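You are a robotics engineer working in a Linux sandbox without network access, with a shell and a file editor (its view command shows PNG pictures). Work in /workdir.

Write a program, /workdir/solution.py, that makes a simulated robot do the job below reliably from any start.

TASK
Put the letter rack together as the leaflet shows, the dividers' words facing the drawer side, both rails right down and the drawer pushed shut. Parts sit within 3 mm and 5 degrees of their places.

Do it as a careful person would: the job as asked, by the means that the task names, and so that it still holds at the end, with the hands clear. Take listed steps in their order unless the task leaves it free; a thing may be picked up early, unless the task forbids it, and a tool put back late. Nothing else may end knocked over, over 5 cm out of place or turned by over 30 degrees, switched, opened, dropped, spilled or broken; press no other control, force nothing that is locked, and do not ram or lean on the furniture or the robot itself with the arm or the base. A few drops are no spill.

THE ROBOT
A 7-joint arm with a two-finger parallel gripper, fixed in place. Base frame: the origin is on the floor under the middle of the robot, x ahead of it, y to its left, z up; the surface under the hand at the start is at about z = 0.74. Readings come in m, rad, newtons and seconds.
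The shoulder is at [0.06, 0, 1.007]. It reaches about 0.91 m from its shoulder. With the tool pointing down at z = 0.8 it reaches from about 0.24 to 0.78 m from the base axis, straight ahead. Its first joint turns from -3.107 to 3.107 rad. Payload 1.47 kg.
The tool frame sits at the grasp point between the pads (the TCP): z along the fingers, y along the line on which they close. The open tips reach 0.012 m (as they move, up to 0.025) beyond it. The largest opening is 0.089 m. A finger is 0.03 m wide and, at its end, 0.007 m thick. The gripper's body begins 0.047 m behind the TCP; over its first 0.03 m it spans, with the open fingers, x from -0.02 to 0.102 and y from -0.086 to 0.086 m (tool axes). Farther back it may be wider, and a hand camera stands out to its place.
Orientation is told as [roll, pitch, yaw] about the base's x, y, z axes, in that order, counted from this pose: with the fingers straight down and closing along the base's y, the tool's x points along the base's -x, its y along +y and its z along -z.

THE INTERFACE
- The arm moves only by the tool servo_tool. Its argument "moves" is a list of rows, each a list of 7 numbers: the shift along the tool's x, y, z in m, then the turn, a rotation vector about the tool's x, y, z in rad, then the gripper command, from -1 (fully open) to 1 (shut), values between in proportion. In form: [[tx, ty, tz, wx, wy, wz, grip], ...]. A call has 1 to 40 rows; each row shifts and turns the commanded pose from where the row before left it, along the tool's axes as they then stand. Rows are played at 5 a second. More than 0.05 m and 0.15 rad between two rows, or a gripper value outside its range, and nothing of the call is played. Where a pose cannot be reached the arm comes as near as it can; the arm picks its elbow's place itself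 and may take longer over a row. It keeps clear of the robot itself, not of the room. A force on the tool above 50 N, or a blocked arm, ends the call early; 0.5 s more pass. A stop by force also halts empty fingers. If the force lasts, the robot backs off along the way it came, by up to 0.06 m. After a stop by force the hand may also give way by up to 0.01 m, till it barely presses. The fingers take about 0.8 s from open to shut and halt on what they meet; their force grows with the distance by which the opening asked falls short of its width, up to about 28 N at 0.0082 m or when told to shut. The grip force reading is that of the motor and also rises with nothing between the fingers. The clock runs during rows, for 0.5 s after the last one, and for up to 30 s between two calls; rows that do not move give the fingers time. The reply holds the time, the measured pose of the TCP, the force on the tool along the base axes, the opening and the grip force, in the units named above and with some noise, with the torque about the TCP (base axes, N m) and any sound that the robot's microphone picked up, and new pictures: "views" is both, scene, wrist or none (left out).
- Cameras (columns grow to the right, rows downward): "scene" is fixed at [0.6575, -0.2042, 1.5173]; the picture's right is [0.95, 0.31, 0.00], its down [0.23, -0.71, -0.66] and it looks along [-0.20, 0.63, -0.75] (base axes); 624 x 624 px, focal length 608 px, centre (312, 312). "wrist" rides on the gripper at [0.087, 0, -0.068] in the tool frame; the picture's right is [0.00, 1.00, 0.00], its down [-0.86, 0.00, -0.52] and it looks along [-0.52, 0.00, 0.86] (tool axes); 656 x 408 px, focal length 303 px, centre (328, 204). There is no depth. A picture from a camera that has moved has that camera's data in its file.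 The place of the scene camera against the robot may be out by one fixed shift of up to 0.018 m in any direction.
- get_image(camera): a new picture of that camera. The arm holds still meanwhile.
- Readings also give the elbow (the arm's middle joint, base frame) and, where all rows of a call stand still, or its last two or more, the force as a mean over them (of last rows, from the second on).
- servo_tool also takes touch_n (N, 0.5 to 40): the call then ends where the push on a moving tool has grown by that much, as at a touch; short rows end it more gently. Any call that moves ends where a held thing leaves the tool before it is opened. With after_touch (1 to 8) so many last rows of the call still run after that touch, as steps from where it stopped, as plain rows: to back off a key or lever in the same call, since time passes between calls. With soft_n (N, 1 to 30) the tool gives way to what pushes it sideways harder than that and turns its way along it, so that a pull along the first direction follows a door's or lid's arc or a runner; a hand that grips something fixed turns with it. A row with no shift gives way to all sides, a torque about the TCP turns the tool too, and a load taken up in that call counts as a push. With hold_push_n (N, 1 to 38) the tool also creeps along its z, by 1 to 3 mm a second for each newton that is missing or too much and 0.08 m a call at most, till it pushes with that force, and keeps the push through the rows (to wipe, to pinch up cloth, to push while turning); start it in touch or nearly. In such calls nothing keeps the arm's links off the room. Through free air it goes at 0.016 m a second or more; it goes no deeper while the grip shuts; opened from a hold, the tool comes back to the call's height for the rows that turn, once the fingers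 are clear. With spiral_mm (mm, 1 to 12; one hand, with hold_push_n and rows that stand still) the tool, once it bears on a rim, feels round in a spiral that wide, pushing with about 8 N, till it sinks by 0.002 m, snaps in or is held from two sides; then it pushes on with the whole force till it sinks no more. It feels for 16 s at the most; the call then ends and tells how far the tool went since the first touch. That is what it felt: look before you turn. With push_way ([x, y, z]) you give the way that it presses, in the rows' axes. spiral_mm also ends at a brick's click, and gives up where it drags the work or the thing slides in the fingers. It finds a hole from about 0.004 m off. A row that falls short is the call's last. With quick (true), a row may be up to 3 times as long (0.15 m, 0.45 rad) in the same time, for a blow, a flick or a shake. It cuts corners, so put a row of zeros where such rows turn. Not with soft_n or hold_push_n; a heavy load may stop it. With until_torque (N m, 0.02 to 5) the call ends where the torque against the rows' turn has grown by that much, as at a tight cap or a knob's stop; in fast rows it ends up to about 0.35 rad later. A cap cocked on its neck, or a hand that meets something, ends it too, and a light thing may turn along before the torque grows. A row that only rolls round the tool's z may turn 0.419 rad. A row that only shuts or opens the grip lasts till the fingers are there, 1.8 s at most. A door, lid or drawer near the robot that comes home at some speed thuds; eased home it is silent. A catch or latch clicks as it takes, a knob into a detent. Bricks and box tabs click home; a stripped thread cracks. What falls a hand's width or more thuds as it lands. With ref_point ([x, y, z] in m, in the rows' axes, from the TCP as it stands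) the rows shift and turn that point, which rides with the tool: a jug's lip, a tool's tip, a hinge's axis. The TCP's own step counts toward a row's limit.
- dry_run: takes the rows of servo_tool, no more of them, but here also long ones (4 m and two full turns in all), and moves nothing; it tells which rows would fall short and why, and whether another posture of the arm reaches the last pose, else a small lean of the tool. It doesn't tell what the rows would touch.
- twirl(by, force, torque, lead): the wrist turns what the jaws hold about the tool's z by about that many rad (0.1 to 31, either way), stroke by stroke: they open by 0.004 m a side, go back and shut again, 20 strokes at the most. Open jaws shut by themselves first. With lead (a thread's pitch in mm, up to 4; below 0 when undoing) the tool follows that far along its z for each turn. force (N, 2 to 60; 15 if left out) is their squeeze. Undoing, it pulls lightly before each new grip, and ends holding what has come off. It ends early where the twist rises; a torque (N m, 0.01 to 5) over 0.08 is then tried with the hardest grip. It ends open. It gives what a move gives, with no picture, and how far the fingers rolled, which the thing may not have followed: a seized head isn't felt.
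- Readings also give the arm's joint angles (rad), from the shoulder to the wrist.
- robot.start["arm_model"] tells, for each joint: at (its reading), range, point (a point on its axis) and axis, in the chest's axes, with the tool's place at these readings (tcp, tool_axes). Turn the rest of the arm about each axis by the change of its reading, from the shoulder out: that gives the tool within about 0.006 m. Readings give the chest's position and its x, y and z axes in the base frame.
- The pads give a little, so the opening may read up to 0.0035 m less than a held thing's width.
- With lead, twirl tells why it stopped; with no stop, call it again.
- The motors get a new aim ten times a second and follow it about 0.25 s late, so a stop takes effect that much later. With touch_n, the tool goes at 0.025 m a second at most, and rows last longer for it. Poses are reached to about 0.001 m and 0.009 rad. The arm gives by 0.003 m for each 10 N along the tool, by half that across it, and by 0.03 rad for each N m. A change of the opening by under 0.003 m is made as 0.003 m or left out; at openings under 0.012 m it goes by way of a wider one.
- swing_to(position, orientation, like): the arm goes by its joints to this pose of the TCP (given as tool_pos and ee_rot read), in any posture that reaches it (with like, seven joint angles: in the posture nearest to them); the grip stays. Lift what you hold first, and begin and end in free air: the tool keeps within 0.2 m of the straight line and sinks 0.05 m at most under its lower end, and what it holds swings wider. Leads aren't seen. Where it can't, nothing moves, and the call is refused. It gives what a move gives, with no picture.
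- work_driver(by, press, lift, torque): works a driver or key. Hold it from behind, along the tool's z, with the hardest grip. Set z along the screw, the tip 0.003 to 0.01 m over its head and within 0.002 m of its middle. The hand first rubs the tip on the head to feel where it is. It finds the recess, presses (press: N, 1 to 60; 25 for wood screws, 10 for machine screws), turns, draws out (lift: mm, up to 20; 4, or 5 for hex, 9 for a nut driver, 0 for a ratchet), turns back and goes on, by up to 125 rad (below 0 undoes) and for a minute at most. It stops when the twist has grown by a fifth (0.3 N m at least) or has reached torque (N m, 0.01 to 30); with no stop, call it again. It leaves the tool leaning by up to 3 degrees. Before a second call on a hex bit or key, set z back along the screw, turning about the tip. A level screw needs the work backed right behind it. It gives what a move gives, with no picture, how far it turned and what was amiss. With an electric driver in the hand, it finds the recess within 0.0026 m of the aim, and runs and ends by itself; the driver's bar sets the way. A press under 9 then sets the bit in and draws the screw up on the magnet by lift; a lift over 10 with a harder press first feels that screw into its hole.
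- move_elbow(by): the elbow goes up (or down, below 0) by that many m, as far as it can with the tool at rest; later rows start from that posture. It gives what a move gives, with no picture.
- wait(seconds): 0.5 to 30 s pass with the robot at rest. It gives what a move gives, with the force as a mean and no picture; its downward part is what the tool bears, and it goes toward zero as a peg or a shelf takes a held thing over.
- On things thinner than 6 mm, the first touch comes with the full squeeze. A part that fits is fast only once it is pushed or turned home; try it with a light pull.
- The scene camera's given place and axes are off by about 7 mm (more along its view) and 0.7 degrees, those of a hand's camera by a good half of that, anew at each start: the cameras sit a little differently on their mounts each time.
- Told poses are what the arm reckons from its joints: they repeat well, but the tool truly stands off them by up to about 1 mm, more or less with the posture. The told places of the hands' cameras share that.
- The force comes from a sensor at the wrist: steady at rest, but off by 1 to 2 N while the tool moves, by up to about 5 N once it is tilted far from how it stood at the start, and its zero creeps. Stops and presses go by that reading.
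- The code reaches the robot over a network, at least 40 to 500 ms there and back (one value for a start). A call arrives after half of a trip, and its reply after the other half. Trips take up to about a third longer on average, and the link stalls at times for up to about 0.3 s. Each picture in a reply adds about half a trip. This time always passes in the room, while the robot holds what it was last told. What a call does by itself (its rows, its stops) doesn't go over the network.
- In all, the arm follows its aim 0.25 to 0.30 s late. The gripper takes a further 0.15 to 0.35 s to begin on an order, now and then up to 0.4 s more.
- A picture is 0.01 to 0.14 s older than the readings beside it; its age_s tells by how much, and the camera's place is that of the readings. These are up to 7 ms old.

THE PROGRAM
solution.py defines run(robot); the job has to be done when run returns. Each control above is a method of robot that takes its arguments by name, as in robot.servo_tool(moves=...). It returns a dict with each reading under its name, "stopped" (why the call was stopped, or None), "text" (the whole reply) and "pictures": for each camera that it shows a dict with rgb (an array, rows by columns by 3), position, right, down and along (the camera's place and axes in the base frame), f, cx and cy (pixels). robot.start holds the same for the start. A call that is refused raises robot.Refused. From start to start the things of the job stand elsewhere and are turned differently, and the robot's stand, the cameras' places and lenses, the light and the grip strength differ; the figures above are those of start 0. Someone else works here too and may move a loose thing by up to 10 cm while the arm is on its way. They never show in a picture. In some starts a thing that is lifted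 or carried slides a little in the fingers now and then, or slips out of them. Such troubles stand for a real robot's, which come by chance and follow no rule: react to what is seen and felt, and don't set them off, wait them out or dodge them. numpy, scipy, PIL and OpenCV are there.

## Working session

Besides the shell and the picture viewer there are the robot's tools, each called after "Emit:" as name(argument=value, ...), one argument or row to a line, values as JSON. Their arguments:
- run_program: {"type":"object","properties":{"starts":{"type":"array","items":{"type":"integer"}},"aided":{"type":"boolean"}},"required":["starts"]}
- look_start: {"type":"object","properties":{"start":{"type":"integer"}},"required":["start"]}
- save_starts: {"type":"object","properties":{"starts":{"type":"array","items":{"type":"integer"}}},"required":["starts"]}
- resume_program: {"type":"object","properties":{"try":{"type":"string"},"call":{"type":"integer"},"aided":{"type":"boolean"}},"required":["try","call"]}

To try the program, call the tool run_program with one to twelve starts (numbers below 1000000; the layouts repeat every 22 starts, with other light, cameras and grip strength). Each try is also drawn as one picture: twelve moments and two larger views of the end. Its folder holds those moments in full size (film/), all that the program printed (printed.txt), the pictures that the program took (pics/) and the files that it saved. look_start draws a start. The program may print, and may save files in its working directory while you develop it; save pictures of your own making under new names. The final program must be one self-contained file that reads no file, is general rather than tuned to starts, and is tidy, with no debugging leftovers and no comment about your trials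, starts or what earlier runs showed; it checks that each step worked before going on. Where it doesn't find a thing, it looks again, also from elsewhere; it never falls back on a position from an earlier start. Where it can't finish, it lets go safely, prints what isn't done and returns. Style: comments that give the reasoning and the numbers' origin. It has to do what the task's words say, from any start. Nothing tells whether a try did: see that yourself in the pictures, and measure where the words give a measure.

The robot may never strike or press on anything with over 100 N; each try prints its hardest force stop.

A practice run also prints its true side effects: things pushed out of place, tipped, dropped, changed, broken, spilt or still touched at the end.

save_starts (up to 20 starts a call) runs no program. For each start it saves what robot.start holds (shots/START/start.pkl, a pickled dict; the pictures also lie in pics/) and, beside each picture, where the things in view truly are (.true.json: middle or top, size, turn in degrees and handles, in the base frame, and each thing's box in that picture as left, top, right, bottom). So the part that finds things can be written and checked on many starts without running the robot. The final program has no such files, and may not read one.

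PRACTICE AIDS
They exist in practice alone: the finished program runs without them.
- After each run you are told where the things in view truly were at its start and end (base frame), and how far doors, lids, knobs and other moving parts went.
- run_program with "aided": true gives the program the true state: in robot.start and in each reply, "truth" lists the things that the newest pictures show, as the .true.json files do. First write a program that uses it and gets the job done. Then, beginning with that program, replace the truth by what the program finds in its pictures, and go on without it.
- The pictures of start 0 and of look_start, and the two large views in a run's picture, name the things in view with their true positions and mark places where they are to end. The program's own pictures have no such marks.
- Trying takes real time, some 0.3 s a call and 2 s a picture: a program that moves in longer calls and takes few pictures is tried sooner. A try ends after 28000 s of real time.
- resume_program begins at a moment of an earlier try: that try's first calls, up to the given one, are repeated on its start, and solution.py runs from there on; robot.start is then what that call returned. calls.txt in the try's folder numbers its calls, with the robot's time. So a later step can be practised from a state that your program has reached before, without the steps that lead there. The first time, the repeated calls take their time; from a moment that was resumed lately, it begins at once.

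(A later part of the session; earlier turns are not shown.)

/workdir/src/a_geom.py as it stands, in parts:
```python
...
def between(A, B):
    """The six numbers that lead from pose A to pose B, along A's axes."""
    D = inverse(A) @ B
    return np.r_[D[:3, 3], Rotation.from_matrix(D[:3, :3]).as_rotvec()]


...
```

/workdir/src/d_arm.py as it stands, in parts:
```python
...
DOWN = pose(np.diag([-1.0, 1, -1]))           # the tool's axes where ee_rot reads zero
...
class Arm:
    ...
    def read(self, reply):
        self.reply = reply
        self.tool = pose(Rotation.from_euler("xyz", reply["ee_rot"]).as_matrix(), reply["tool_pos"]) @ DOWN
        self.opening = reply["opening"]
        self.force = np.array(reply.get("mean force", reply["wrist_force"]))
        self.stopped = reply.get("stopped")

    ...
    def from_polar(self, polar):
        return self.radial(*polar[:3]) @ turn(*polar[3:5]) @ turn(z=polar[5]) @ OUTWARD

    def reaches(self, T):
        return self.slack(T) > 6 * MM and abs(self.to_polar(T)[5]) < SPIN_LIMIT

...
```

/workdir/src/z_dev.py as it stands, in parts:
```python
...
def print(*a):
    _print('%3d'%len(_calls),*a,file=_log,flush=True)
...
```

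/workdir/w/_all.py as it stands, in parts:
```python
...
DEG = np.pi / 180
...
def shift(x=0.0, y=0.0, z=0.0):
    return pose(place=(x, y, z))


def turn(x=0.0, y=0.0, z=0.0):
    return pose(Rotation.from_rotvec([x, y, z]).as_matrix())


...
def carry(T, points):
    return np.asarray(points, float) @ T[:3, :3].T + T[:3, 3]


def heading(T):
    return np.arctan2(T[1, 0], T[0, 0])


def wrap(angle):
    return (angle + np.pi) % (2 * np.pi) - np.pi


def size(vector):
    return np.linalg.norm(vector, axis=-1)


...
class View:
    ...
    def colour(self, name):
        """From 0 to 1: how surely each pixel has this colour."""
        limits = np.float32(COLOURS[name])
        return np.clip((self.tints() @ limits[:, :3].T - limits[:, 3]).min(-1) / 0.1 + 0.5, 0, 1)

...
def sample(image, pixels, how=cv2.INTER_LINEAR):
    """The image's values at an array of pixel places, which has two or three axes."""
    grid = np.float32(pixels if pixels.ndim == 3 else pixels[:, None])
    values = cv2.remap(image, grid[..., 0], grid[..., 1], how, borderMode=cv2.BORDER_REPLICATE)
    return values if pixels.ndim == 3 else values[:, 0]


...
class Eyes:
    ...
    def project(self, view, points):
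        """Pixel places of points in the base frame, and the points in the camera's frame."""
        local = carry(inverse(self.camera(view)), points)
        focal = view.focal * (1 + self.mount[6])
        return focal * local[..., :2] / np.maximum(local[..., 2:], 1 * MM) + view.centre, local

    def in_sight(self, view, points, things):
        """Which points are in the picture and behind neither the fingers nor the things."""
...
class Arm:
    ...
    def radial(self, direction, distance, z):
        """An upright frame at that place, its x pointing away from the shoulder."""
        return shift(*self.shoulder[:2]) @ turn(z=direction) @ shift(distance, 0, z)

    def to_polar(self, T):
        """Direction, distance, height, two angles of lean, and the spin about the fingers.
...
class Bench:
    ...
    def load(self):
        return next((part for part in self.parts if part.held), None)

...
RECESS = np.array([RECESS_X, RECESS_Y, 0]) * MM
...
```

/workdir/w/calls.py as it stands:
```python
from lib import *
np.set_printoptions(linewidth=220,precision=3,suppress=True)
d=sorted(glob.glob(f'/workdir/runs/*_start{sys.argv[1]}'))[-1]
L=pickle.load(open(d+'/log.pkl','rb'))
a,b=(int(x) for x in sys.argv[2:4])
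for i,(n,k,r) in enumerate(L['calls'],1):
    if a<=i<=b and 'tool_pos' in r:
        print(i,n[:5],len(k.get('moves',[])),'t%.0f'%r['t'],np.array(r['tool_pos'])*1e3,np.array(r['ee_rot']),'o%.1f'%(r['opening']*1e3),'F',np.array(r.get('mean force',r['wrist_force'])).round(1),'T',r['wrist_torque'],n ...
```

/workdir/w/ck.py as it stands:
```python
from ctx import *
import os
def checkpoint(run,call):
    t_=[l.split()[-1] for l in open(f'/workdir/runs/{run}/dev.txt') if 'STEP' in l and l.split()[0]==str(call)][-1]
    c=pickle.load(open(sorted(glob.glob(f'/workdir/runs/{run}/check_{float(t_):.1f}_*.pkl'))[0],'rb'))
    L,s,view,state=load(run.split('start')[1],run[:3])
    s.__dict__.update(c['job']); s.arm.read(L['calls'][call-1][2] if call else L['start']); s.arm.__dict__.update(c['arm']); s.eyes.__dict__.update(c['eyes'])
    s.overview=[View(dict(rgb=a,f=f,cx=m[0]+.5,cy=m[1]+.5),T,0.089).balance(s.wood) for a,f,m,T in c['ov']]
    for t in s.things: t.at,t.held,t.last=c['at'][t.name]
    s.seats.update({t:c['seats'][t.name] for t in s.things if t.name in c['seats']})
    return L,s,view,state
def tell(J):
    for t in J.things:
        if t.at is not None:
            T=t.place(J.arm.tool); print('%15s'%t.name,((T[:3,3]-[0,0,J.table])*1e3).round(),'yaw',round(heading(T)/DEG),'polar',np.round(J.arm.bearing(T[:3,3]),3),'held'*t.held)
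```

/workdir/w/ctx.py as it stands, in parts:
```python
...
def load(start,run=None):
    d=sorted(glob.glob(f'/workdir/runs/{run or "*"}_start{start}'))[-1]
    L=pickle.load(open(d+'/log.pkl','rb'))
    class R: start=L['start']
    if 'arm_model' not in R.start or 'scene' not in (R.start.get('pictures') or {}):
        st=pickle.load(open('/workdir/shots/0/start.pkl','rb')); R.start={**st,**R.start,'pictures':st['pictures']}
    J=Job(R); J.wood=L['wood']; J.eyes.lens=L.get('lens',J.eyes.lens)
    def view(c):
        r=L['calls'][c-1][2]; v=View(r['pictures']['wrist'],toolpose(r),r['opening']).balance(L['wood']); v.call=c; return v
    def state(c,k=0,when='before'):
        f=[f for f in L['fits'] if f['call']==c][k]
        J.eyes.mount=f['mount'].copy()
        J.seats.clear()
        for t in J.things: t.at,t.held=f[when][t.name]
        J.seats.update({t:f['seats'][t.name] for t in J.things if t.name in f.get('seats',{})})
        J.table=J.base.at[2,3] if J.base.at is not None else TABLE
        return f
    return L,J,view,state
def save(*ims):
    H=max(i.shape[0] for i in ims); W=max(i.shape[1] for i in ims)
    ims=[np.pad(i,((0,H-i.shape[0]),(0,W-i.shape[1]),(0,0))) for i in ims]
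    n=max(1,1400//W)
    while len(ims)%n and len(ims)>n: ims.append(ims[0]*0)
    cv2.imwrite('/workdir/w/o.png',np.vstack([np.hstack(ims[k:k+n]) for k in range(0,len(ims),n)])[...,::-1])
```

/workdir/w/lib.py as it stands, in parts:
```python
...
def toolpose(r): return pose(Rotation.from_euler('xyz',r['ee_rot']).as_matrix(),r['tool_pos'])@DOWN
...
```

View /workdir/w/o1.png

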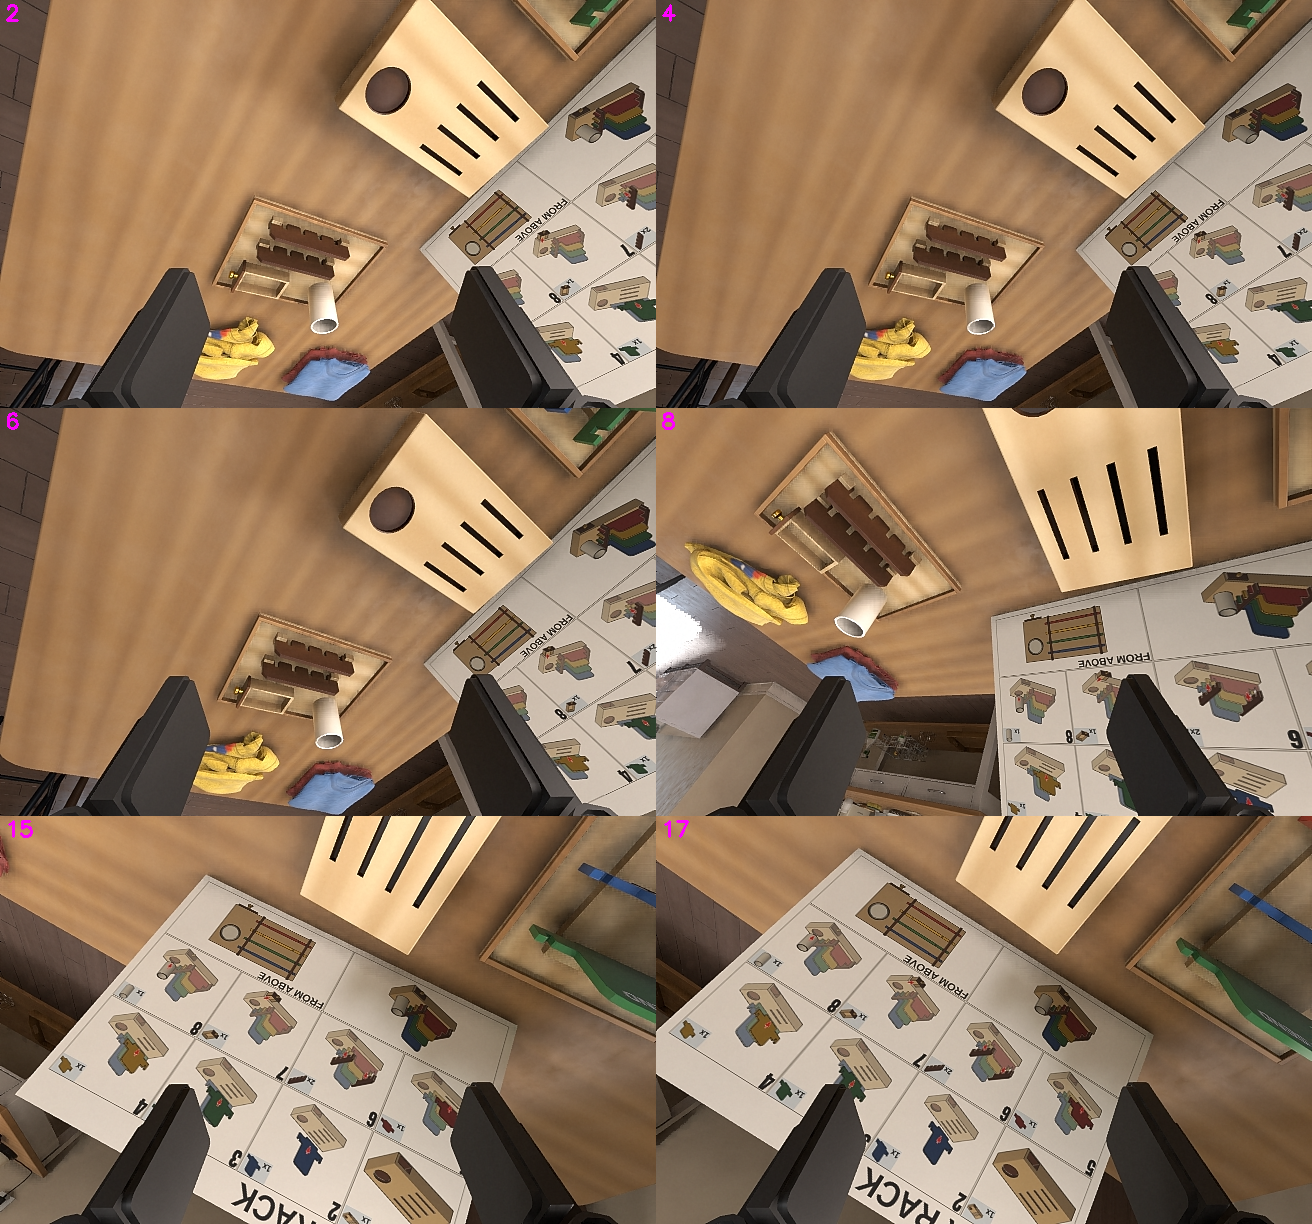

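View /workdir/w/o.png

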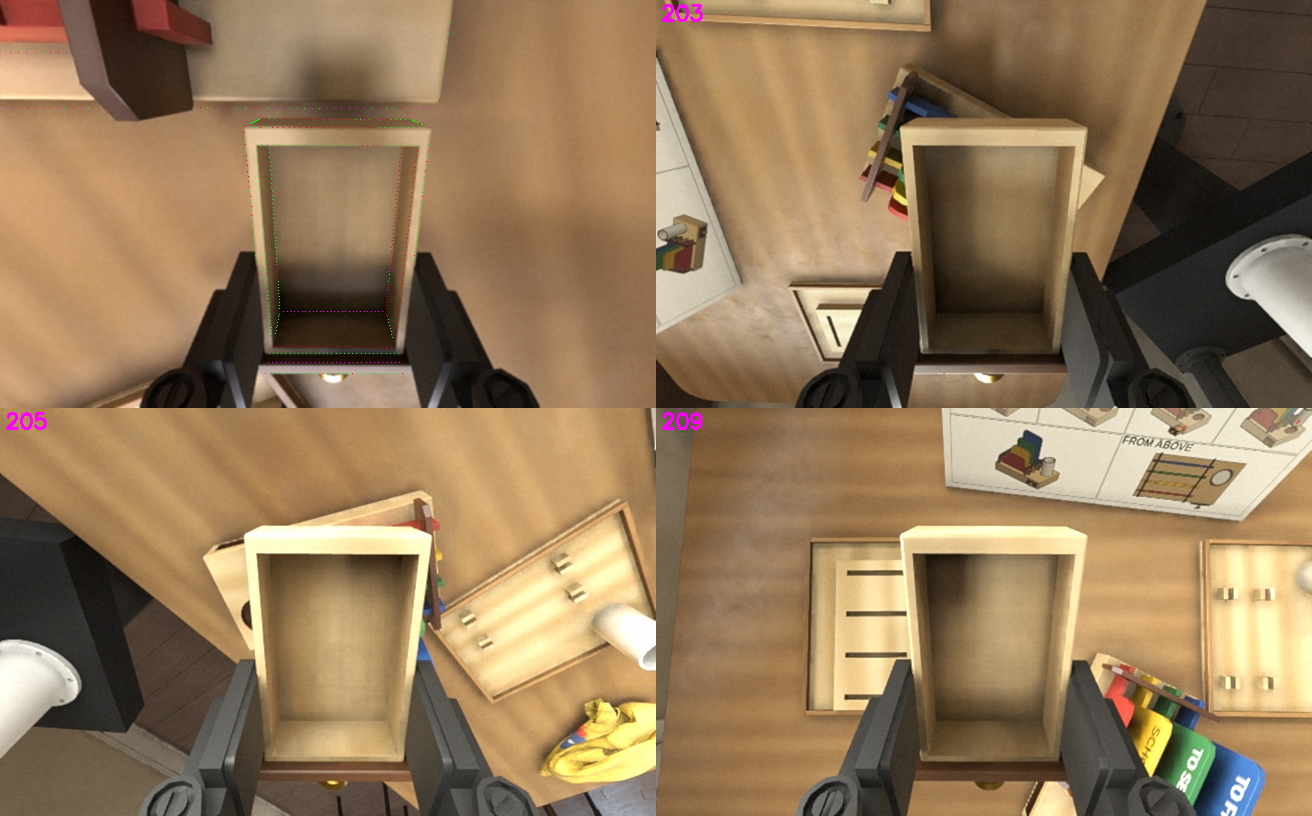

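```bash
cd /workdir/w && python calls.py 31 1 12 j | cut -c1-220; python - <<'EOF'
from ck import *
L,J,view,state=load('31')
print(L['start']['joint angles'],L['start']['ee_rot'],L['start']['tool_pos'], J.arm.to_polar(J.arm.tool))
print(L['calls'][0][2]['text'][:600]); print(L['calls'][0][2]['stopped'])
for s in range(22):
    st=pickle.load(open(f'/workdir/shots/{s}/start.pkl','rb'))
    class R: start=st
    a=Arm(R); print(s,np.round(st['joint angles'],2),a.to_polar(a.tool))
print([ (np.round(r,2)) for r in st['arm_model']['range']])
EOF
grep -B9 -A12 "does not go down" ../runs/018_start28/dev.txt | grep -v scan | cut -c1-190; grep -A12 "STEP put_cup" ../runs/018_start28/dev.txt | head -30 | cut -c1-170
```

```text
1 servo 32 t3 [ 509.7  -34.5 1053.1] [ 0.124 -0.106 -0.96 ] o88.8 F [0.  0.2 0.2] T [-0.03, 0.0, 0.0] [-2.37 -1.73  0.62  1.94  1.55  2.42  3.06] 
2 servo 2 t4 [ 509.6  -34.5 1053.2] [ 0.126 -0.105 -0.958] o88.8 F [ 0.  -0.1  0.2] T [0.05, 0.02, 0.0] [-2.37 -1.73  0.63  1.94  1.55  2.42  3.06] 
3 servo 16 t5 [ 508.5  -34.2 1052.1] [ 0.126 -0.105 -0.958] o88.8 F [ 0.2 -0.4 -0.2] T [0.07, 0.03, 0.01] [-2.37 -1.73  0.63  1.94  1.55  2.42  3.06] 
4 servo 2 t6 [ 508.6  -34.3 1052.2] [ 0.126 -0.105 -0.958] o88.8 F [ 0.  -0.1  0. ] T [0.01, 0.0, 0.01] [-2.37 -1.73  0.63  1.94  1.55  2.42  3.06] 
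5 servo 20 t7 [ 502.   -28.3 1048. ] [ 0.12  -0.096 -0.967] o88.8 F [0.2 0.1 0.1] T [0.0, 0.05, 0.0] [-2.32 -1.72  0.65  1.96  1.51  2.4   3.06] 
6 servo 2 t8 [ 502.1  -28.4 1048.2] [ 0.12  -0.096 -0.967] o88.8 F [ 0.2 -0.1 -0. ] T [0.02, 0.07, 0.0] [-2.32 -1.72  0.65  1.96  1.51  2.4   3.06] 
7 servo 12 t12 [ 655.4    9.3 1018.6] [-0.263 -0.27  -0.417] o88.8 F [ 0.   0.1 -0.8] T [-0.06, -0.03, 0.0] [-2.42 -1.76  0.66  1.44  1.71  2.12  2.98] 
8 servo 2 t13 [ 655.1    9.2 1018.6] [-0.262 -0.272 -0.417] o88.8 F [ 0.   0.1 -0.2] T [-0.06, -0.02, -0.01] [-2.42 -1.76  0.66  1.44  1.71  2.12  2.98] 
9 servo 20 t14 [ 657.3   10.8 1018.7] [-0.234 -0.288 -0.501] o88.8 F [ 0.2 -0.2  0.2] T [0.06, 0.02, -0.01] [-2.3  -1.65  0.85  1.43  1.53  1.97  3.06] 
10 servo 2 t16 [ 657.3   11.  1018.5] [-0.236 -0.29  -0.5  ] o88.8 F [ 0.3 -0.2 -0.1] T [0.03, 0.04, -0.02] [-2.3  -1.65  0.85  1.43  1.53  1.97  3.06] 
11 servo 28 t16 [ 657.3   11.  1018.6] [-0.236 -0.29  -0.5  ] o88.8 F [ 0.4 -0.1  0. ] T [0.01, 0.05, -0.02] [-2.3  -1.65  0.85  1.43  1.53  1.97  3.06] 
12 servo 2 t18 [ 657.3   11.  1018.6] [-0.236 -0.29  -0.5  ] o88.8 F [ 0.3 -0.2 -0. ] T [0.04, 0.03, -0.01] [-2.3  -1.65  0.85  1.43  1.53  1.97  3.06] 
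[-1.618, -1.04, 1.058, 2.044, 0.862, 1.717, 2.424] [0.0, 0.0, 0.002] [0.463, 0.0139, 1.0304] [0.034 0.403 1.03  0.    0.    3.109]
t: 2.9
tool_pos: [0.5097, -0.0345, 1.0531]
ee_rot: [0.124, -0.106, -0.96]
wrist_force: [0.0, 0.2, 0.2]
wrist_torque: [-0.03, 0.0, 0.0]
opening: 0.0888
finger_force: 0.2
joint angles: [-2.37, -1.728, 0.625, 1.937, 1.553, 2.419, 3.061]
elbow: [0.2941, 0.1839, 1.003]
out of reach, approached as far as the arm can: row 10 (row 10: joint 7 at its end (1 is at the shoulder); short by 0.008 m and 0.105 rad)
joints allow a turn about the tool's z of: [0.0, -6.109]
chest position: [-0.0002, 0.0001, 1.0069]
chest axes: [[1.0, -0.0001, 0.0], [0.0001, 1.0, 0.0], [0.0, 0.0, 1.0]]
None
0 [ 1.44  0.07  0.04  1.75 -0.    1.32 -1.66] [1.483 0.499 1.04  0.    0.    1.659]
1 [ 0.77 -0.02  0.02  1.91  0.    1.25 -2.36] [0.787 0.472 1.021 0.    0.    2.355]
2 [ 0.83  0.04  0.    1.73  0.    1.37 -2.31] [ 0.834  0.492  1.059 -0.001  0.001  2.308]
3 [-1.91 -0.9   1.28  1.81  0.85  1.64  2.43] [-0.069  0.474  1.03   0.    -0.002 -3.073]
4 [ 1.04 -0.02  0.    1.81 -0.    1.35 -2.1 ] [ 1.039  0.473  1.055 -0.003  0.001  2.1  ]
5 [ 1.32 -0.14  0.    2.05  0.    1.24 -1.82] [1.325 0.435 1.02  0.    0.    1.818]
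6 [ 0.72 -0.22 -0.05  1.95 -0.01  1.42 -2.48] [ 0.655  0.414  1.081 -0.002  0.001  2.487]
7 [ 1.29 -0.07  0.05  1.92  0.    1.3  -1.8 ] [1.341 0.457 1.038 0.    0.    1.802]
8 [ 1.52 -0.49 -0.97  2.09 -0.41  1.36 -2.44] [0.343 0.406 1.032 0.    0.    2.798]
9 [-1.66 -0.97  1.06  2.04  0.81  1.67  2.38] [-0.049  0.403  1.036  0.     0.    -3.091]
10 [ 0.87 -0.3  -0.2   1.96 -0.06  1.48 -2.46] [0.628 0.389 1.102 0.    0.    2.514]
11 [-1.65 -0.98  1.03  1.98  0.8   1.74  2.41] [-0.01   0.403  1.057 -0.002 -0.    -3.129]
12 [ 1.37 -0.08  0.01  1.83  0.    1.39 -1.76] [ 1.379  0.455  1.073  0.    -0.002  1.762]
13 [-0.61 -0.21 -0.06  1.9  -0.01  1.45  2.47] [-0.682  0.415  1.094  0.     0.    -2.46 ]
14 [-0.67 -0.12  0.22  1.78  0.03  1.48  2.68] [-0.438  0.442  1.103 -0.002 -0.001 -2.704]
15 [ 1.52 -0.38  0.01  2.28  0.    1.24 -1.61] [1.53  0.364 1.015 0.    0.    1.613]
16 [ 0.89  0.06  0.01  1.63 -0.    1.45 -2.25] [ 0.895  0.495  1.086 -0.001 -0.003  2.248]
17 [ 1.29 -0.86 -0.8   2.24 -0.58  1.58 -2.45] [ 0.097  0.332  1.046 -0.002  0.002  3.045]
18 [ 0.59  0.02  0.06  1.84 -0.    1.28 -2.5 ] [ 0.644  0.484  1.029 -0.002  0.001  2.496]
19 [ 0.82  0.04  0.02  1.68 -0.    1.42 -2.3 ] [0.837 0.492 1.076 0.    0.    2.305]
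20 [ 0.64  0.03  0.05  1.86 -0.    1.25 -2.45] [0.687 0.486 1.018 0.    0.    2.455]
21 [ 1.32 -0.82 -1.    2.04 -0.66  1.62 -2.67] [-0.14   0.389  1.058 -0.001 -0.002 -3.001]
[array([-3.05,  3.05]), array([-2.02,  2.06]), array([-3.05,  3.05]), array([-0.05,  3.16]), array([-3.05,  3.05]), array([-1.66,  3.11]), array([-3.05,  3.05])]
 36     left 0.0 push 2.1 slide [0. 0. 0.] [-0.2  -0.7   2.09]
 37     left 0.0 push 3.1 slide (0, 2, 0) [-1.3  -0.14  3.06]
 38     left 0.0 push 2.9 slide (0, -2, 0) [ 1.04 -0.75  2.87]
 39     left 0.0 push 3.5 slide (0, 3.5, 0) [-1.59 -0.47  3.5 ]
 40     left 0.0 push 2.8 slide (0, -3.5, 0) [ 0.96 -2.41  2.82]
 41     left 0.0 push 1.5 slide (0, 5, 0) [-2.48  1.07  1.55]
 42     left 0.0 push 1.5 slide (0, 5, 0) [-2.33  1.1   1.51]
 43     left 0.0 push 1.5 slide (0, 5, 0) [-2.27  1.12  1.46]
 44   in [-0.071  0.034  3.372 -0.053  0.031  0.117] stopped in row 28: the force on the tool changed by as much as was asked; the commanded pose now lies on the row's line, as far along as 
 44 TROUBLE the blue divider does not go down
 46 STEP regrip blue divider t 156.2
 49   set down [-0.142  0.115  3.933 -0.064 -0.126 -0.   ] [-0.09 -0.22  0.76]
 52   took blue divider: opening 6.0 [ 0.19  0.02 -0.06]
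 53 STEP put_divider blue divider t 171.7
 55   sight [0.83 0.97] part [-0.428  0.367  0.007  0.107 -0.022  0.108] base [-0.409 -0.087  0.024  0.006  0.025 -0.085]
 57   sight [0.8  0.94] part [0.035 0.159 0.002 0.045 0.004 0.112] base [-0.104  0.111  0.104 -0.008 -0.015  0.108]
 64   in [ 1.061  0.138 -0.484 -0.124 -0.616 -0.027] None [-0.22  0.19  3.89]
 67   CHECK blue divider 0.88 [-0.595 -0.34   0.687 -0.054 -0.016 -0.261]
 67 STEP shift_tray [-0.007 -0.013  0.   ] t 202.5
 67   room 5.0
207 STEP put_cup pen cup t 631.1
207   room 5.0 [-0.    -0.349 -0.   ] [ 0.031 -0.352  0.098]
212   inspect pen cup 0.89 [-0.537 -0.218  0.968 -0.145  0.012  0.838]
214   took pen cup: opening 46.8 [-0.07  0.06  0.35]
217   sight [0.47 0.81] part [ 0.435 -0.199  0.223  0.037 -0.088  0.009] base [-0.102  0.048  0.238 -0.144  0.009  0.03 ]
217   scan 42.75 +5.58 [-7.    6.    3.75]
217 TROUBLE the pen cup has slid in the fingers
219 STEP regrip pen cup t 677.9
222   set down [ 0.467  0.486 -0.83   0.203  0.071 -0.175] [-0.14 -0.34  0.9 ]
225   took pen cup: opening 46.8 [-0.03  0.08  0.42]
226 STEP put_cup pen cup t 697.4
228   sight [0.65 0.83] part [-0.384 -0.24   0.39  -0.128 -0.056  0.003] base [ 0.185 -0.414  0.11  -0.057 -0.013  0.047]
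228   scan 44.59 +2.47 [-5.    2.    3.75]
228 TROUBLE the pen cup has slid in the fingers
230 STEP regrip pen cup t 709.3
233   set down [-0.282  0.184 -1.23   0.093  0.204 -0.076] [-0.27 -0.36  1.19]
236   took pen cup: opening 46.8 [-0.12 -0.29  0.26]
237 STEP put_cup pen cup t 728.8
239   sight [0.62 0.83] part [ 0.077 -0.024  0.362  0.103 -0.073  0.003] base [-0.087  0.128 -0.076 -0.007  0.049 -0.028]
239   scan 43.19 +2.53 [-5.    2.    3.75]
239 TROUBLE the pen cup has slid in the fingers
241 STEP regrip pen cup t 740.9
244   set down [ 0.775 -0.589 -1.455 -0.062 -0.213  0.099] [ 0.09 -0.17  1.26]
247   took pen cup: opening 46.8 [-0.04 -0.11  0.17]
248 STEP put_cup pen cup t 761.2
250   sight [0.68 0.81] part [ 0.037 -0.158  0.42  -0.088  0.031 -0.003] base [-0.195 -0.012 -0.043 -0.006 -0.011 -0.044]
250   scan 44.72 +2.20 [-5.    2.    3.75]
250 TROUBLE the pen cup has slid in the fingers
252 STEP regrip pen cup t 773.2
255   set down [ 0.136  0.156 -1.399  0.298  0.177 -0.085] [-0.21 -0.39  1.35]
```

```bash
cd /workdir/w && python - <<'EOF'
from ck import *
import collections,re
lines=collections.Counter()
for d in sorted(glob.glob('/workdir/runs/018_start*')):
    L=pickle.load(open(d+'/log.pkl','rb'))
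    q=np.array([r['joint angles'] for n,k,r in L['calls']]); e=np.array([r['elbow'] for n,k,r in L['calls']])
    print(d[-2:], 'j3 at 0,6,12,30,60:',q[[0,5,11,min(30,len(q)-1),min(60,len(q)-1)],2].round(2),'min',q[12:].min(0).round(1),'max',q[12:].max(0).round(1),'elbow z min',e[12:,2].min(), 'short:',sum('out of reach' in r['text'] for n,k,r in L['calls']))
    for n,k,r in L['calls']:
        for l in r['text'].split('\n'): lines[re.sub(r'[-\d.]+','#',l)[:170]]+=1
for l,c in lines.most_common(): print(c,l)
print(L['start']['arm_model'])
EOF
```

```text
22 j3 at 0,6,12,30,60: [ 0.22 -0.23 -0.44  0.15 -0.48] min [ 0.6 -0.1 -0.5  0.8 -0.1  0.3 -1.1] max [1.1 1.1 0.2 2.4 0.3 1.6 1.7] elbow z min 1.0872 short: 0
23 j3 at 0,6,12,30,60: [-0.5  -1.   -1.28 -0.59 -0.6 ] min [-0.2 -1.1 -2.6  0.7 -0.6  0.5 -2.3] max [ 2.5  1.2 -0.4  2.5  1.   1.6  2.4] elbow z min 1.0839 short: 0
24 j3 at 0,6,12,30,60: [-0.5   0.08 -0.67 -0.51  0.  ] min [-0.8 -0.2 -0.7  0.6 -0.6  0.6 -1.6] max [1.2 1.1 0.7 2.5 0.5 1.5 2.1] elbow z min 1.0832 short: 0
25 j3 at 0,6,12,30,60: [ 0.12 -0.3   0.33  0.33  0.34] min [-0.1 -0.5 -0.4  0.7 -0.3  0.5 -1.7] max [1.1 1.2 0.6 2.5 0.1 1.5 1.5] elbow z min 1.0753 short: 0
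28 j3 at 0,6,12,30,60: [ 0.34 -0.1  -0.48 -0.17 -0.16] min [ 0.3 -0.2 -0.9  0.7 -0.2  0.2 -1.7] max [1.6 1.2 0.3 2.7 0.9 1.5 1.7] elbow z min 1.078 short: 0
29 j3 at 0,6,12,30,60: [ 0.18 -0.25 -0.65 -0.65 -0.2 ] min [ 0.2 -0.2 -1.5  0.6 -0.2  0.4 -1.6] max [ 2.3  1.3 -0.1  2.7  0.9  1.6  2.3] elbow z min 1.0541 short: 0
30 j3 at 0,6,12,30,60: [-0.86 -0.34 -0.18 -0.35 -0.34] min [ 0.4 -1.2 -2.3  0.7 -1.   0.3 -1.9] max [3.1 1.1 0.1 2.5 0.6 1.5 2.5] elbow z min 1.0751 short: 0
31 j3 at 0,6,12,30,60: [0.62 0.65 0.85 1.26 1.34] min [-2.8 -1.7  0.8  0.3  1.2  1.7 -1.9] max [-1.8 -1.   1.5  2.2  2.   2.2  3.1] elbow z min 0.9701 short: 16
32 j3 at 0,6,12,30,60: [1.26 1.34 1.71 1.66 1.8 ] min [-2.7 -1.3  0.7  0.6 -0.2  0.2 -2.6] max [-0.2  0.2  2.5  2.8  1.2  1.7  2.1] elbow z min 1.0471 short: 0
33 j3 at 0,6,12,30,60: [1.01 1.3  0.5  0.52 0.6 ] min [-1.3 -0.1  0.1  0.7 -0.8  0.5 -1.8] max [0.3 1.2 1.2 2.4 0.1 1.7 2.7] elbow z min 1.0809 short: 0
35 j3 at 0,6,12,30,60: [0.02 0.46 0.8  0.37 0.32] min [-1.2 -0.1  0.1  0.7 -0.7  0.6 -1.6] max [0.3 1.2 1.  2.4 0.  1.5 2.6] elbow z min 1.08 short: 0
36 j3 at 0,6,12,30,60: [0.06 0.5  0.94 0.81 0.18] min [-1.1 -0.6  0.2  1.4 -0.5  0.4 -1.8] max [-0.3  0.6  1.   3.   0.7  1.6 -1.2] elbow z min 1.236 short: 0
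2430 t: #
2430 tool_pos: [#, #, #]
2430 ee_rot: [#, #, #]
2430 wrist_force: [#, #, #]
2430 wrist_torque: [#, #, #]
2430 opening: #
2430 finger_force: #
2430 joint angles: [#, #, #, #, #, #, #]
2430 elbow: [#, #, #]
2430 joints allow a turn about the tool's z of: [#, #]
2430 chest position: [#, #, #]
2430 chest axes: [[#, #, #], [#, #, #], [#, #, #]]
1086 mean force: [#, #, #]
95 stopped in row #: the force on the tool changed by as much as was asked; the commanded pose now lies on the row's line, as far along as the tool got
37 stops so far: #, the hardest at # N
9 out of reach, approached as far as the arm can: row # (row #: the arm is stretched; short by # m and # rad)
7 out of reach, approached as far as the arm can: row # (row #: joint # at its end (# is at the shoulder); short by # m and # rad)
4 stopped in row #: the held thing left the tool; the commanded pose is now the measured one
1 stopped in row #: the force on the tool passed its limit at # N (the readings are from after the stop); the commanded pose is now the measured one
{'at': [-0.79587, -0.26197, 0.38816, 2.13925, 0.10263, 1.24564, 2.68955], 'range': [[-3.05433, 3.05433], [-2.02458, 2.05949], [-3.05433, 3.05433], [-0.05236, 3.15905], [-3.05433, 3.05433], [-1.65806, 3.10669], [-3.05433, 3.05433]], 'point': [[0.06, 0.0, 0.0], [0.06, 0.0, 0.0], [0.0069, 0.0542, 0.283], [0.054, 0.0346, 0.2956], [0.3715, -0.111, 0.2598], [0.3715, -0.111, 0.2598], [0.44, -0.1443, 0.1629]], 'axis': [[0.0, 0.0, 1.0], [0.7145, 0.6997, 0.0], [-0.1812, 0.185, 0.9659], [0.4055, 0.9088, -0.098], [0.8526, -0.4147, -0.318], [0.4372, 0.8994, -0.0008], [0.001, -0.0014, -1.0]], 'slides': [False, False, False, False, False, False, False], 'tcp': [0.4401, -0.1445, 0.0131], 'tool_axes': [[-1.0, 0.0004, -0.001], [0.0004, 1.0, -0.0014], [0.001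, -0.0014, -1.0]]}
```

```bash
cd /workdir/w && cat > pulls.py <<'EOF'
from ck import *
from scipy.optimize import least_squares
rows=[]
for d in sorted(glob.glob('/workdir/runs/01[1-9]_start*')+glob.glob('/workdir/runs/0[2-9][0-9]_start*')):
    if not os.path.exists(d+'/log.pkl'): continue
    steps=[l.split() for l in open(d+'/dev.txt') if ' STEP ' in l]
    L=None
    for a,b in zip(steps,steps[1:]):
        if a[2]!='bring_base': continue
        try:
            A,B=[pickle.load(open(sorted(glob.glob(f'{d}/check_{float(s[-1]):.1f}_*.pkl'))[0],'rb'))['at']['base'][0] for s in (a,b)]
        except Exception: continue
        if A is None or B is None: continue
        L=L or pickle.load(open(d+'/log.pkl','rb'))
        idx=[i for i in range(int(a[0]),int(b[0])) if 'hold_push_n' in L['calls'][i][1]]
        if not idx: continue
        path=[carry(toolpose(L['calls'][i][2]),[0,0,.025])[:2] for i in [idx[0]-1]+idx]
        rows.append((d[-11:],A,B,np.array(path)))
def sim(A,B,path,p):
    cx,c=p[:2]; way=(carry(B,RECESS)-carry(A,RECESS)); at=A
    for _ in range(30):
        lever=at[:3,:3]@(RECESS*cx); w=way/30
        ang=np.cross(lever,w)[2]/(c*c+lever@lever)
        at=shift(*w)@at@shift(*RECESS)@turn(z=ang)@shift(*-RECESS)
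    return wrap(heading(B)-heading(at))/DEG
r=least_squares(lambda p:[sim(A,B,P,p) for _,A,B,P in rows],[1,.1],loss='cauchy',f_scale=2); print(r.x)
for (n,A,B,P),e in zip(rows,r.fun):
    way=(carry(B,RECESS)-carry(A,RECESS))[:2]
    print(n,'len %3.0f'%(size(way)*1e3),'angle to lever %4.0f'%(wrap(np.arctan2(way[1],way[0])-heading(A)-.23)/DEG),'turn %5.1f'%(wrap(heading(B)-heading(A))/DEG),'err %.1f'%e,'old %.1f'%sim(A,B,P,[1,.1]),'pin-recess',((P[-1]-carry(B,RECESS)[:2])*1e3).round(),'dir',(way/size(way)).round(2))
EOF
python pulls.py
```

```text
[0.963 0.101]
012_start34 len 247 angle to lever  118 turn  63.9 err -0.9 old -2.0 pin-recess [-6. -8.] dir [-0.64 -0.77]
012_start34 len 115 angle to lever   87 turn  31.3 err 1.1 old 0.6 pin-recess [-6. -9.] dir [-0.12 -0.99]
012_start34 len  74 angle to lever   48 turn  13.3 err -0.3 old -0.5 pin-recess [-9. -8.] dir [-0.26 -0.97]
013_start27 len  33 angle to lever  -72 turn  -7.4 err 1.2 old 1.3 pin-recess [-7. -6.] dir [-0.66 -0.75]
013_start27 len  71 angle to lever  -44 turn  -7.7 err 4.4 old 4.6 pin-recess [-8. -5.] dir [-0.36 -0.93]
013_start34 len  54 angle to lever  112 turn  13.5 err -0.9 old -1.2 pin-recess [-5. -9.] dir [-0.72 -0.69]
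013_start34 len  11 angle to lever   99 turn   2.8 err -0.3 old -0.3 pin-recess [ -5. -10.] dir [-0.72 -0.69]
013_start34 len  30 angle to lever  104 turn   7.2 err -0.9 old -1.1 pin-recess [-6. -9.] dir [-0.61 -0.79]
013_start34 len  60 angle to lever   99 turn  15.6 err -1.1 old -1.4 pin-recess [-6. -8.] dir [-0.59 -0.81]
013_start34 len  15 angle to lever   83 turn   4.2 err 0.1 old -0.0 pin-recess [-6. -8.] dir [-0.59 -0.81]
013_start34 len  19 angle to lever   79 turn   5.4 err 0.4 old 0.3 pin-recess [-6. -7.] dir [-0.59 -0.81]
013_start34 len  22 angle to lever   80 turn   6.3 err 0.4 old 0.3 pin-recess [-5. -7.] dir [-0.5  -0.87]
013_start34 len 156 angle to lever   81 turn  37.7 err 0.1 old -0.5 pin-recess [ -8. -10.] dir [-0.37 -0.93]
015_start34 len 202 angle to lever  118 turn  55.2 err 1.1 old 0.1 pin-recess [ -7. -11.] dir [-0.64 -0.76]
015_start34 len 210 angle to lever   75 turn  45.7 err 1.4 old 0.8 pin-recess [ -5. -10.] dir [-0.47 -0.88]
016_start34 len 203 angle to lever  119 turn  55.8 err 1.6 old 0.6 pin-recess [ -7. -10.] dir [-0.64 -0.77]
016_start34 len 220 angle to lever   80 turn  49.7 err 1.2 old 0.6 pin-recess [ -5. -10.] dir [-0.37 -0.93]
018_start22 len 238 angle to lever -125 turn -60.7 err 1.9 old 3.0 pin-recess [-7. -6.] dir [-0.67 -0.74]
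018_start23 len  83 angle to lever  -32 turn  -8.1 err 2.2 old 2.3 pin-recess [-11.   2.] dir [-0.94 -0.35]
018_start24 len 240 angle to lever -167 turn  -9.2 err 17.8 old 18.7 pin-recess [-8. -6.] dir [-0.14 -0.99]
018_start24 len 245 angle to lever -124 turn -63.6 err 0.9 old 2.1 pin-recess [ 1. -8.] dir [ 0.43 -0.9 ]
018_start25 len  63 angle to lever   27 turn   9.2 err 2.3 old 2.2 pin-recess [-8. -7.] dir [-0.17 -0.99]
018_start28 len  26 angle to lever   27 turn   3.9 err 0.9 old 0.8 pin-recess [-6. -8.] dir [ 0.12 -0.99]
018_start29 len 242 angle to lever  108 turn  65.4 err 3.1 old 2.1 pin-recess [-6. -9.] dir [-0.27 -0.96]
018_start29 len  71 angle to lever   13 turn   3.0 err -0.8 old -0.8 pin-recess [-10.  -4.] dir [-0.72 -0.7 ]
018_start30 len 134 angle to lever  -69 turn -26.0 err 3.8 old 4.3 pin-recess [-10.  -4.] dir [-0.83 -0.56]
018_start31 len 114 angle to lever   37 turn  17.3 err 2.1 old 1.8 pin-recess [-14.  -0.] dir [-0.65 -0.76]
018_start32 len 243 angle to lever  106 turn  64.4 err 2.3 old 1.4 pin-recess [ -7. -10.] dir [-0.23 -0.97]
018_start33 len  98 angle to lever  116 turn  24.4 err -2.0 old -2.6 pin-recess [-13.  -2.] dir [-0.52  0.86]
018_start35 len 120 angle to lever  157 turn   7.9 err -8.8 old -9.2 pin-recess [-11.  -1.] dir [-0.9   0.44]
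018_start36 len 184 angle to lever   97 turn  28.8 err -18.8 old -19.6 pin-recess [-73.  66.] dir [ 0.09 -1.  ]
018_start36 len 227 angle to lever  -49 turn -25.6 err 6.8 old 7.2 pin-recess [-11.   4.] dir [-0.93  0.37]
```

```bash
cd /workdir/w && cat > floor.py <<'EOF'
from ck import *
ims=[]
for s in (22,23,24,25,28,29,30,32,33,35,36):
    L,J,view,state=checkpoint(f'018_start{s}',12)
    xs,ys=np.meshgrid(np.arange(0.1,0.95,.005),np.arange(-.65,.65,.005),indexing='ij')
    pts=carry(J.arm.radial(J.ahead,0,J.table),np.stack([xs,ys,0*xs],-1).reshape(-1,3))
    yes=no=0
    for v in J.overview:
        wood=sample(v.colour('wood'),J.eyes.project(v,pts)[0].reshape(*xs.shape,2)).ravel()>.5
        seen=J.eyes.in_sight(v,pts,[t for t in J.things if t.at is not None])&(J.eyes.project(v,pts)[1][:,2]>0)
        yes=yes+(wood&seen); no=no+(~wood&seen)
    im=np.stack([no/6*255+(no>0)*60,yes/6*255+(yes>0)*80,(yes+no==0)*160],-1).clip(0,255).reshape(*xs.shape,3)[::-1,::-1].astype(np.uint8)
    im=cv2.resize(im,None,fx=1.75,fy=1.75); cv2.putText(im,str(s),(5,20),0,.7,(255,255,255),2); ims.append(im)
save(*ims)
EOF
python floor.py
```

```text
(no output)
```

View /workdir/w/o.png

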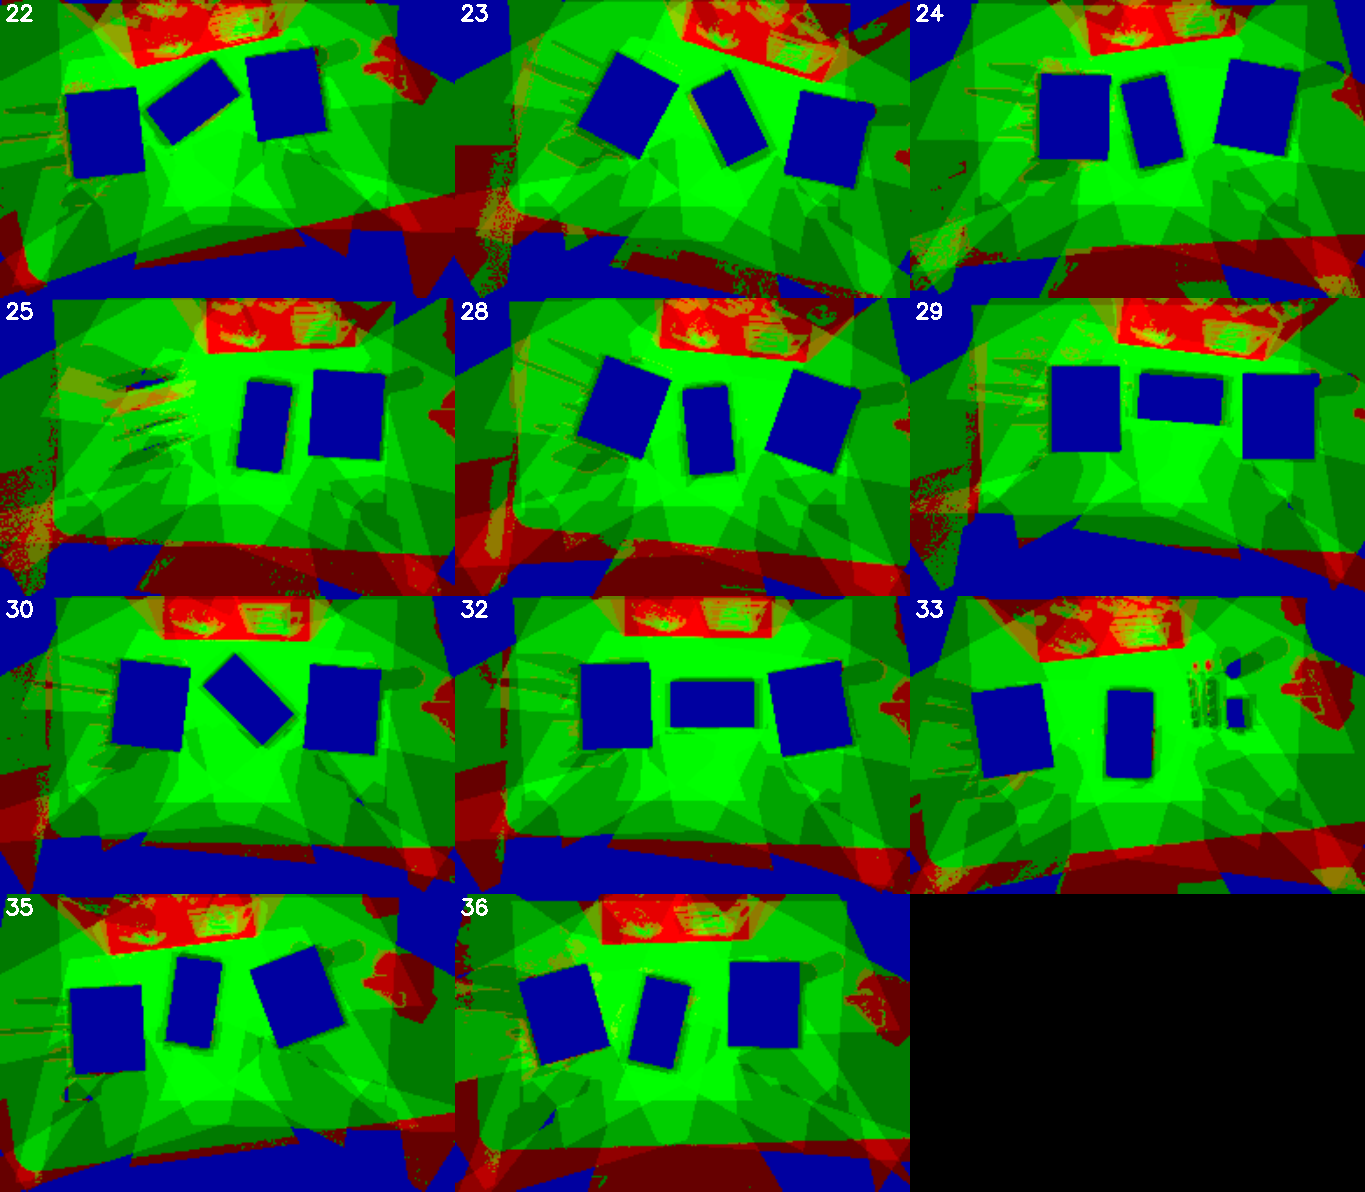

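```bash
cd /workdir
cat src/a_geom.py src/b_shapes.py src/c_vision.py src/d_arm.py > solution.py && cat >> solution.py <<'EOF'

def run(robot):
    np.set_printoptions(linewidth=200,suppress=True,precision=2)
    arm=Arm(robot)
    def swing(T,like):
        rot=Rotation.from_matrix((T@DOWN)[:3,:3]).as_euler('xyz')
        r=robot.swing_to(position=T[:3,3].tolist(),orientation=rot.tolist(),like=like); arm.read(r); arm.aim=T
        print('swing',r['t'],r['joint angles'],between(T,arm.tool)*1e3,r['stopped'],r['text'][-300:].replace('\n','|'))
    swing(arm.from_polar([0.1,.45,1.09,0,0,0]),[0.1,0,0,1.6,0,1.5,0])
    def dry(goal,n=30):
        a,b=arm.to_polar(arm.aim),np.array(goal)
        path=[arm.from_polar(a+(b-a)*k/n) for k in range(n+1)]
        r=robot.dry_run(moves=[[*between(p,q).tolist(),-1] for p,q in zip(path,path[1:])])
        return r
    print(dry([0.1,.5,.9,0,-1,0])); print(dry([0.1,.9,.9,0,0,0]))
    for r_ in (.35,.45,.55):
      for tilt in (45,65,85):
        out=[]
        for az in range(0,360,45):
            s=''
            for spin in (-2.5,-1.6,0,1.6,2.5):
                g=[0.1,r_,.86,tilt*DEG*np.sin(az*DEG),-tilt*DEG*np.cos(az*DEG),spin]
                ok='all' in dry(g,12)['text'][:60]
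                s+=('#' if ok else '.') if arm.reaches(arm.from_polar(g)) else ('o' if ok else '_')
            out.append(s)
        print(r_,tilt,*out)
EOF
```

```text
(no output)
```

Emit:
run_program(
  starts=[31],
)

```text
start 31: the program ran to its end; ended at 66 s after 363 calls; force stops 0; side effects: none; picture: runs/019_start31/film.png
truly, at the start (base frame, m): letter rack base middle [0.684, 0.033, 0.761], turned 180.0 degrees; red divider middle [0.615, 0.255, 0.784], turned -86.0 degrees; yellow divider middle [0.561, 0.251, 0.794], turned -86.0 degrees; green divider middle [0.725, 0.262, 0.804], turned -86.0 degrees; blue divider middle [0.67, 0.259, 0.814], turned -86.0 degrees; notched rail middle [0.658, -0.225, 0.766], turned 6.0 degrees; notched rail middle [0.664, -0.274, 0.766], turned 6.0 degrees; pen cup middle [0.757, -0.339, 0.783], turned -84.0 degrees; stamp drawer middle [0.633, -0.353, 0.759], turned -84.0 degrees; divider tray middle [0.655, 0.258, 0.749], turned -86.0 degrees
truly, at the end (base frame, m): letter rack base middle [0.684, 0.033, 0.761], turned 180.0 degrees; red divider middle [0.615, 0.255, 0.784], turned -86.0 degrees; yellow divider middle [0.561, 0.251, 0.794], turned -86.0 degrees; green divider middle [0.725, 0.262, 0.804], turned -86.0 degrees; blue divider middle [0.67, 0.259, 0.814], turned -86.0 degrees; notched rail middle [0.658, -0.225, 0.766], turned 6.0 degrees; notched rail middle [0.664, -0.274, 0.766], turned 6.0 degrees; pen cup middle [0.757, -0.339, 0.783], turned -84.0 degrees; stamp drawer middle [0.633, -0.353, 0.759], turned -84.0 degrees; divider tray middle [0.655, 0.258, 0.749], turned -86.0 degrees
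swing 3.6 [0.077, -0.096, 0.023, 1.796, 0.0, 1.44, 0.0] [ 0.65 -0.01  0.3  -2.    2.    0.41] None 042]|wrist_force: [0.1, -0.1, -0.2]|wrist_torque: [0.03, 0.02, -0.01]|opening: 0.0888|finger_force: 0.2|joint angles: [0.077, -0.096, 0.023, 1.796, 0.0, 1.44, 0.0]|elbow: [0.0841, 0.0029, 1.304]|chest position: [-0.0002, 0.0001, 1.0069]|chest axes: [[1.0, 0.0, 0.0], [0.0, 1.0, 0.0], [0.0, 0.0, 1.0]]
{'stopped': None, 'text': 'every row is in reach', 'every row is in reach': '', 'pictures': {}}
{'stopped': None, 'text': 'would fall short: row 16, 17, 18, 19, 20, 21, 22, 23, 24, 25, 26, 27, 28, 29, 30 (row 16: the arm is stretched; short by 0.008 m and 0.0 rad; no clear posture reaches the last pose from here)', 'would fall short': 'row 16, 17, 18, 19, 20, 21, 22, 23, 24, 25, 26, 27, 28, 29, 30 (row 16: the arm is stretched; short by 0.008 m and 0.0 rad; no clear posture reaches the last pose from here)', 'pictures': {}}
0.35 45 ..... ..... ..... ..... ..... ..... ..... #....
0.35 65 #.... ..... ..... ..... ..... ..... ..... #....
0.35 85 ##### ..... ..... ..... ..... ..... ..... #....
0.45 45 ..... ..... ..... ..... ..... ..... ..... .....
0.45 65 ..... ..... ..... ..... ..... ..... ..... .....
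0.45 85 ..#.. ..... ..... ..... ooooo ..... ..... #....
0.55 45 ..... ..... ..... ..... ooooo ..... ..... .....
0.55 65 ..... ..... ..... ooooo ooooo ooooo ..... .....
0.55 85 ..... ..... ..... ooooo ooooo ooooo ..... .....
```

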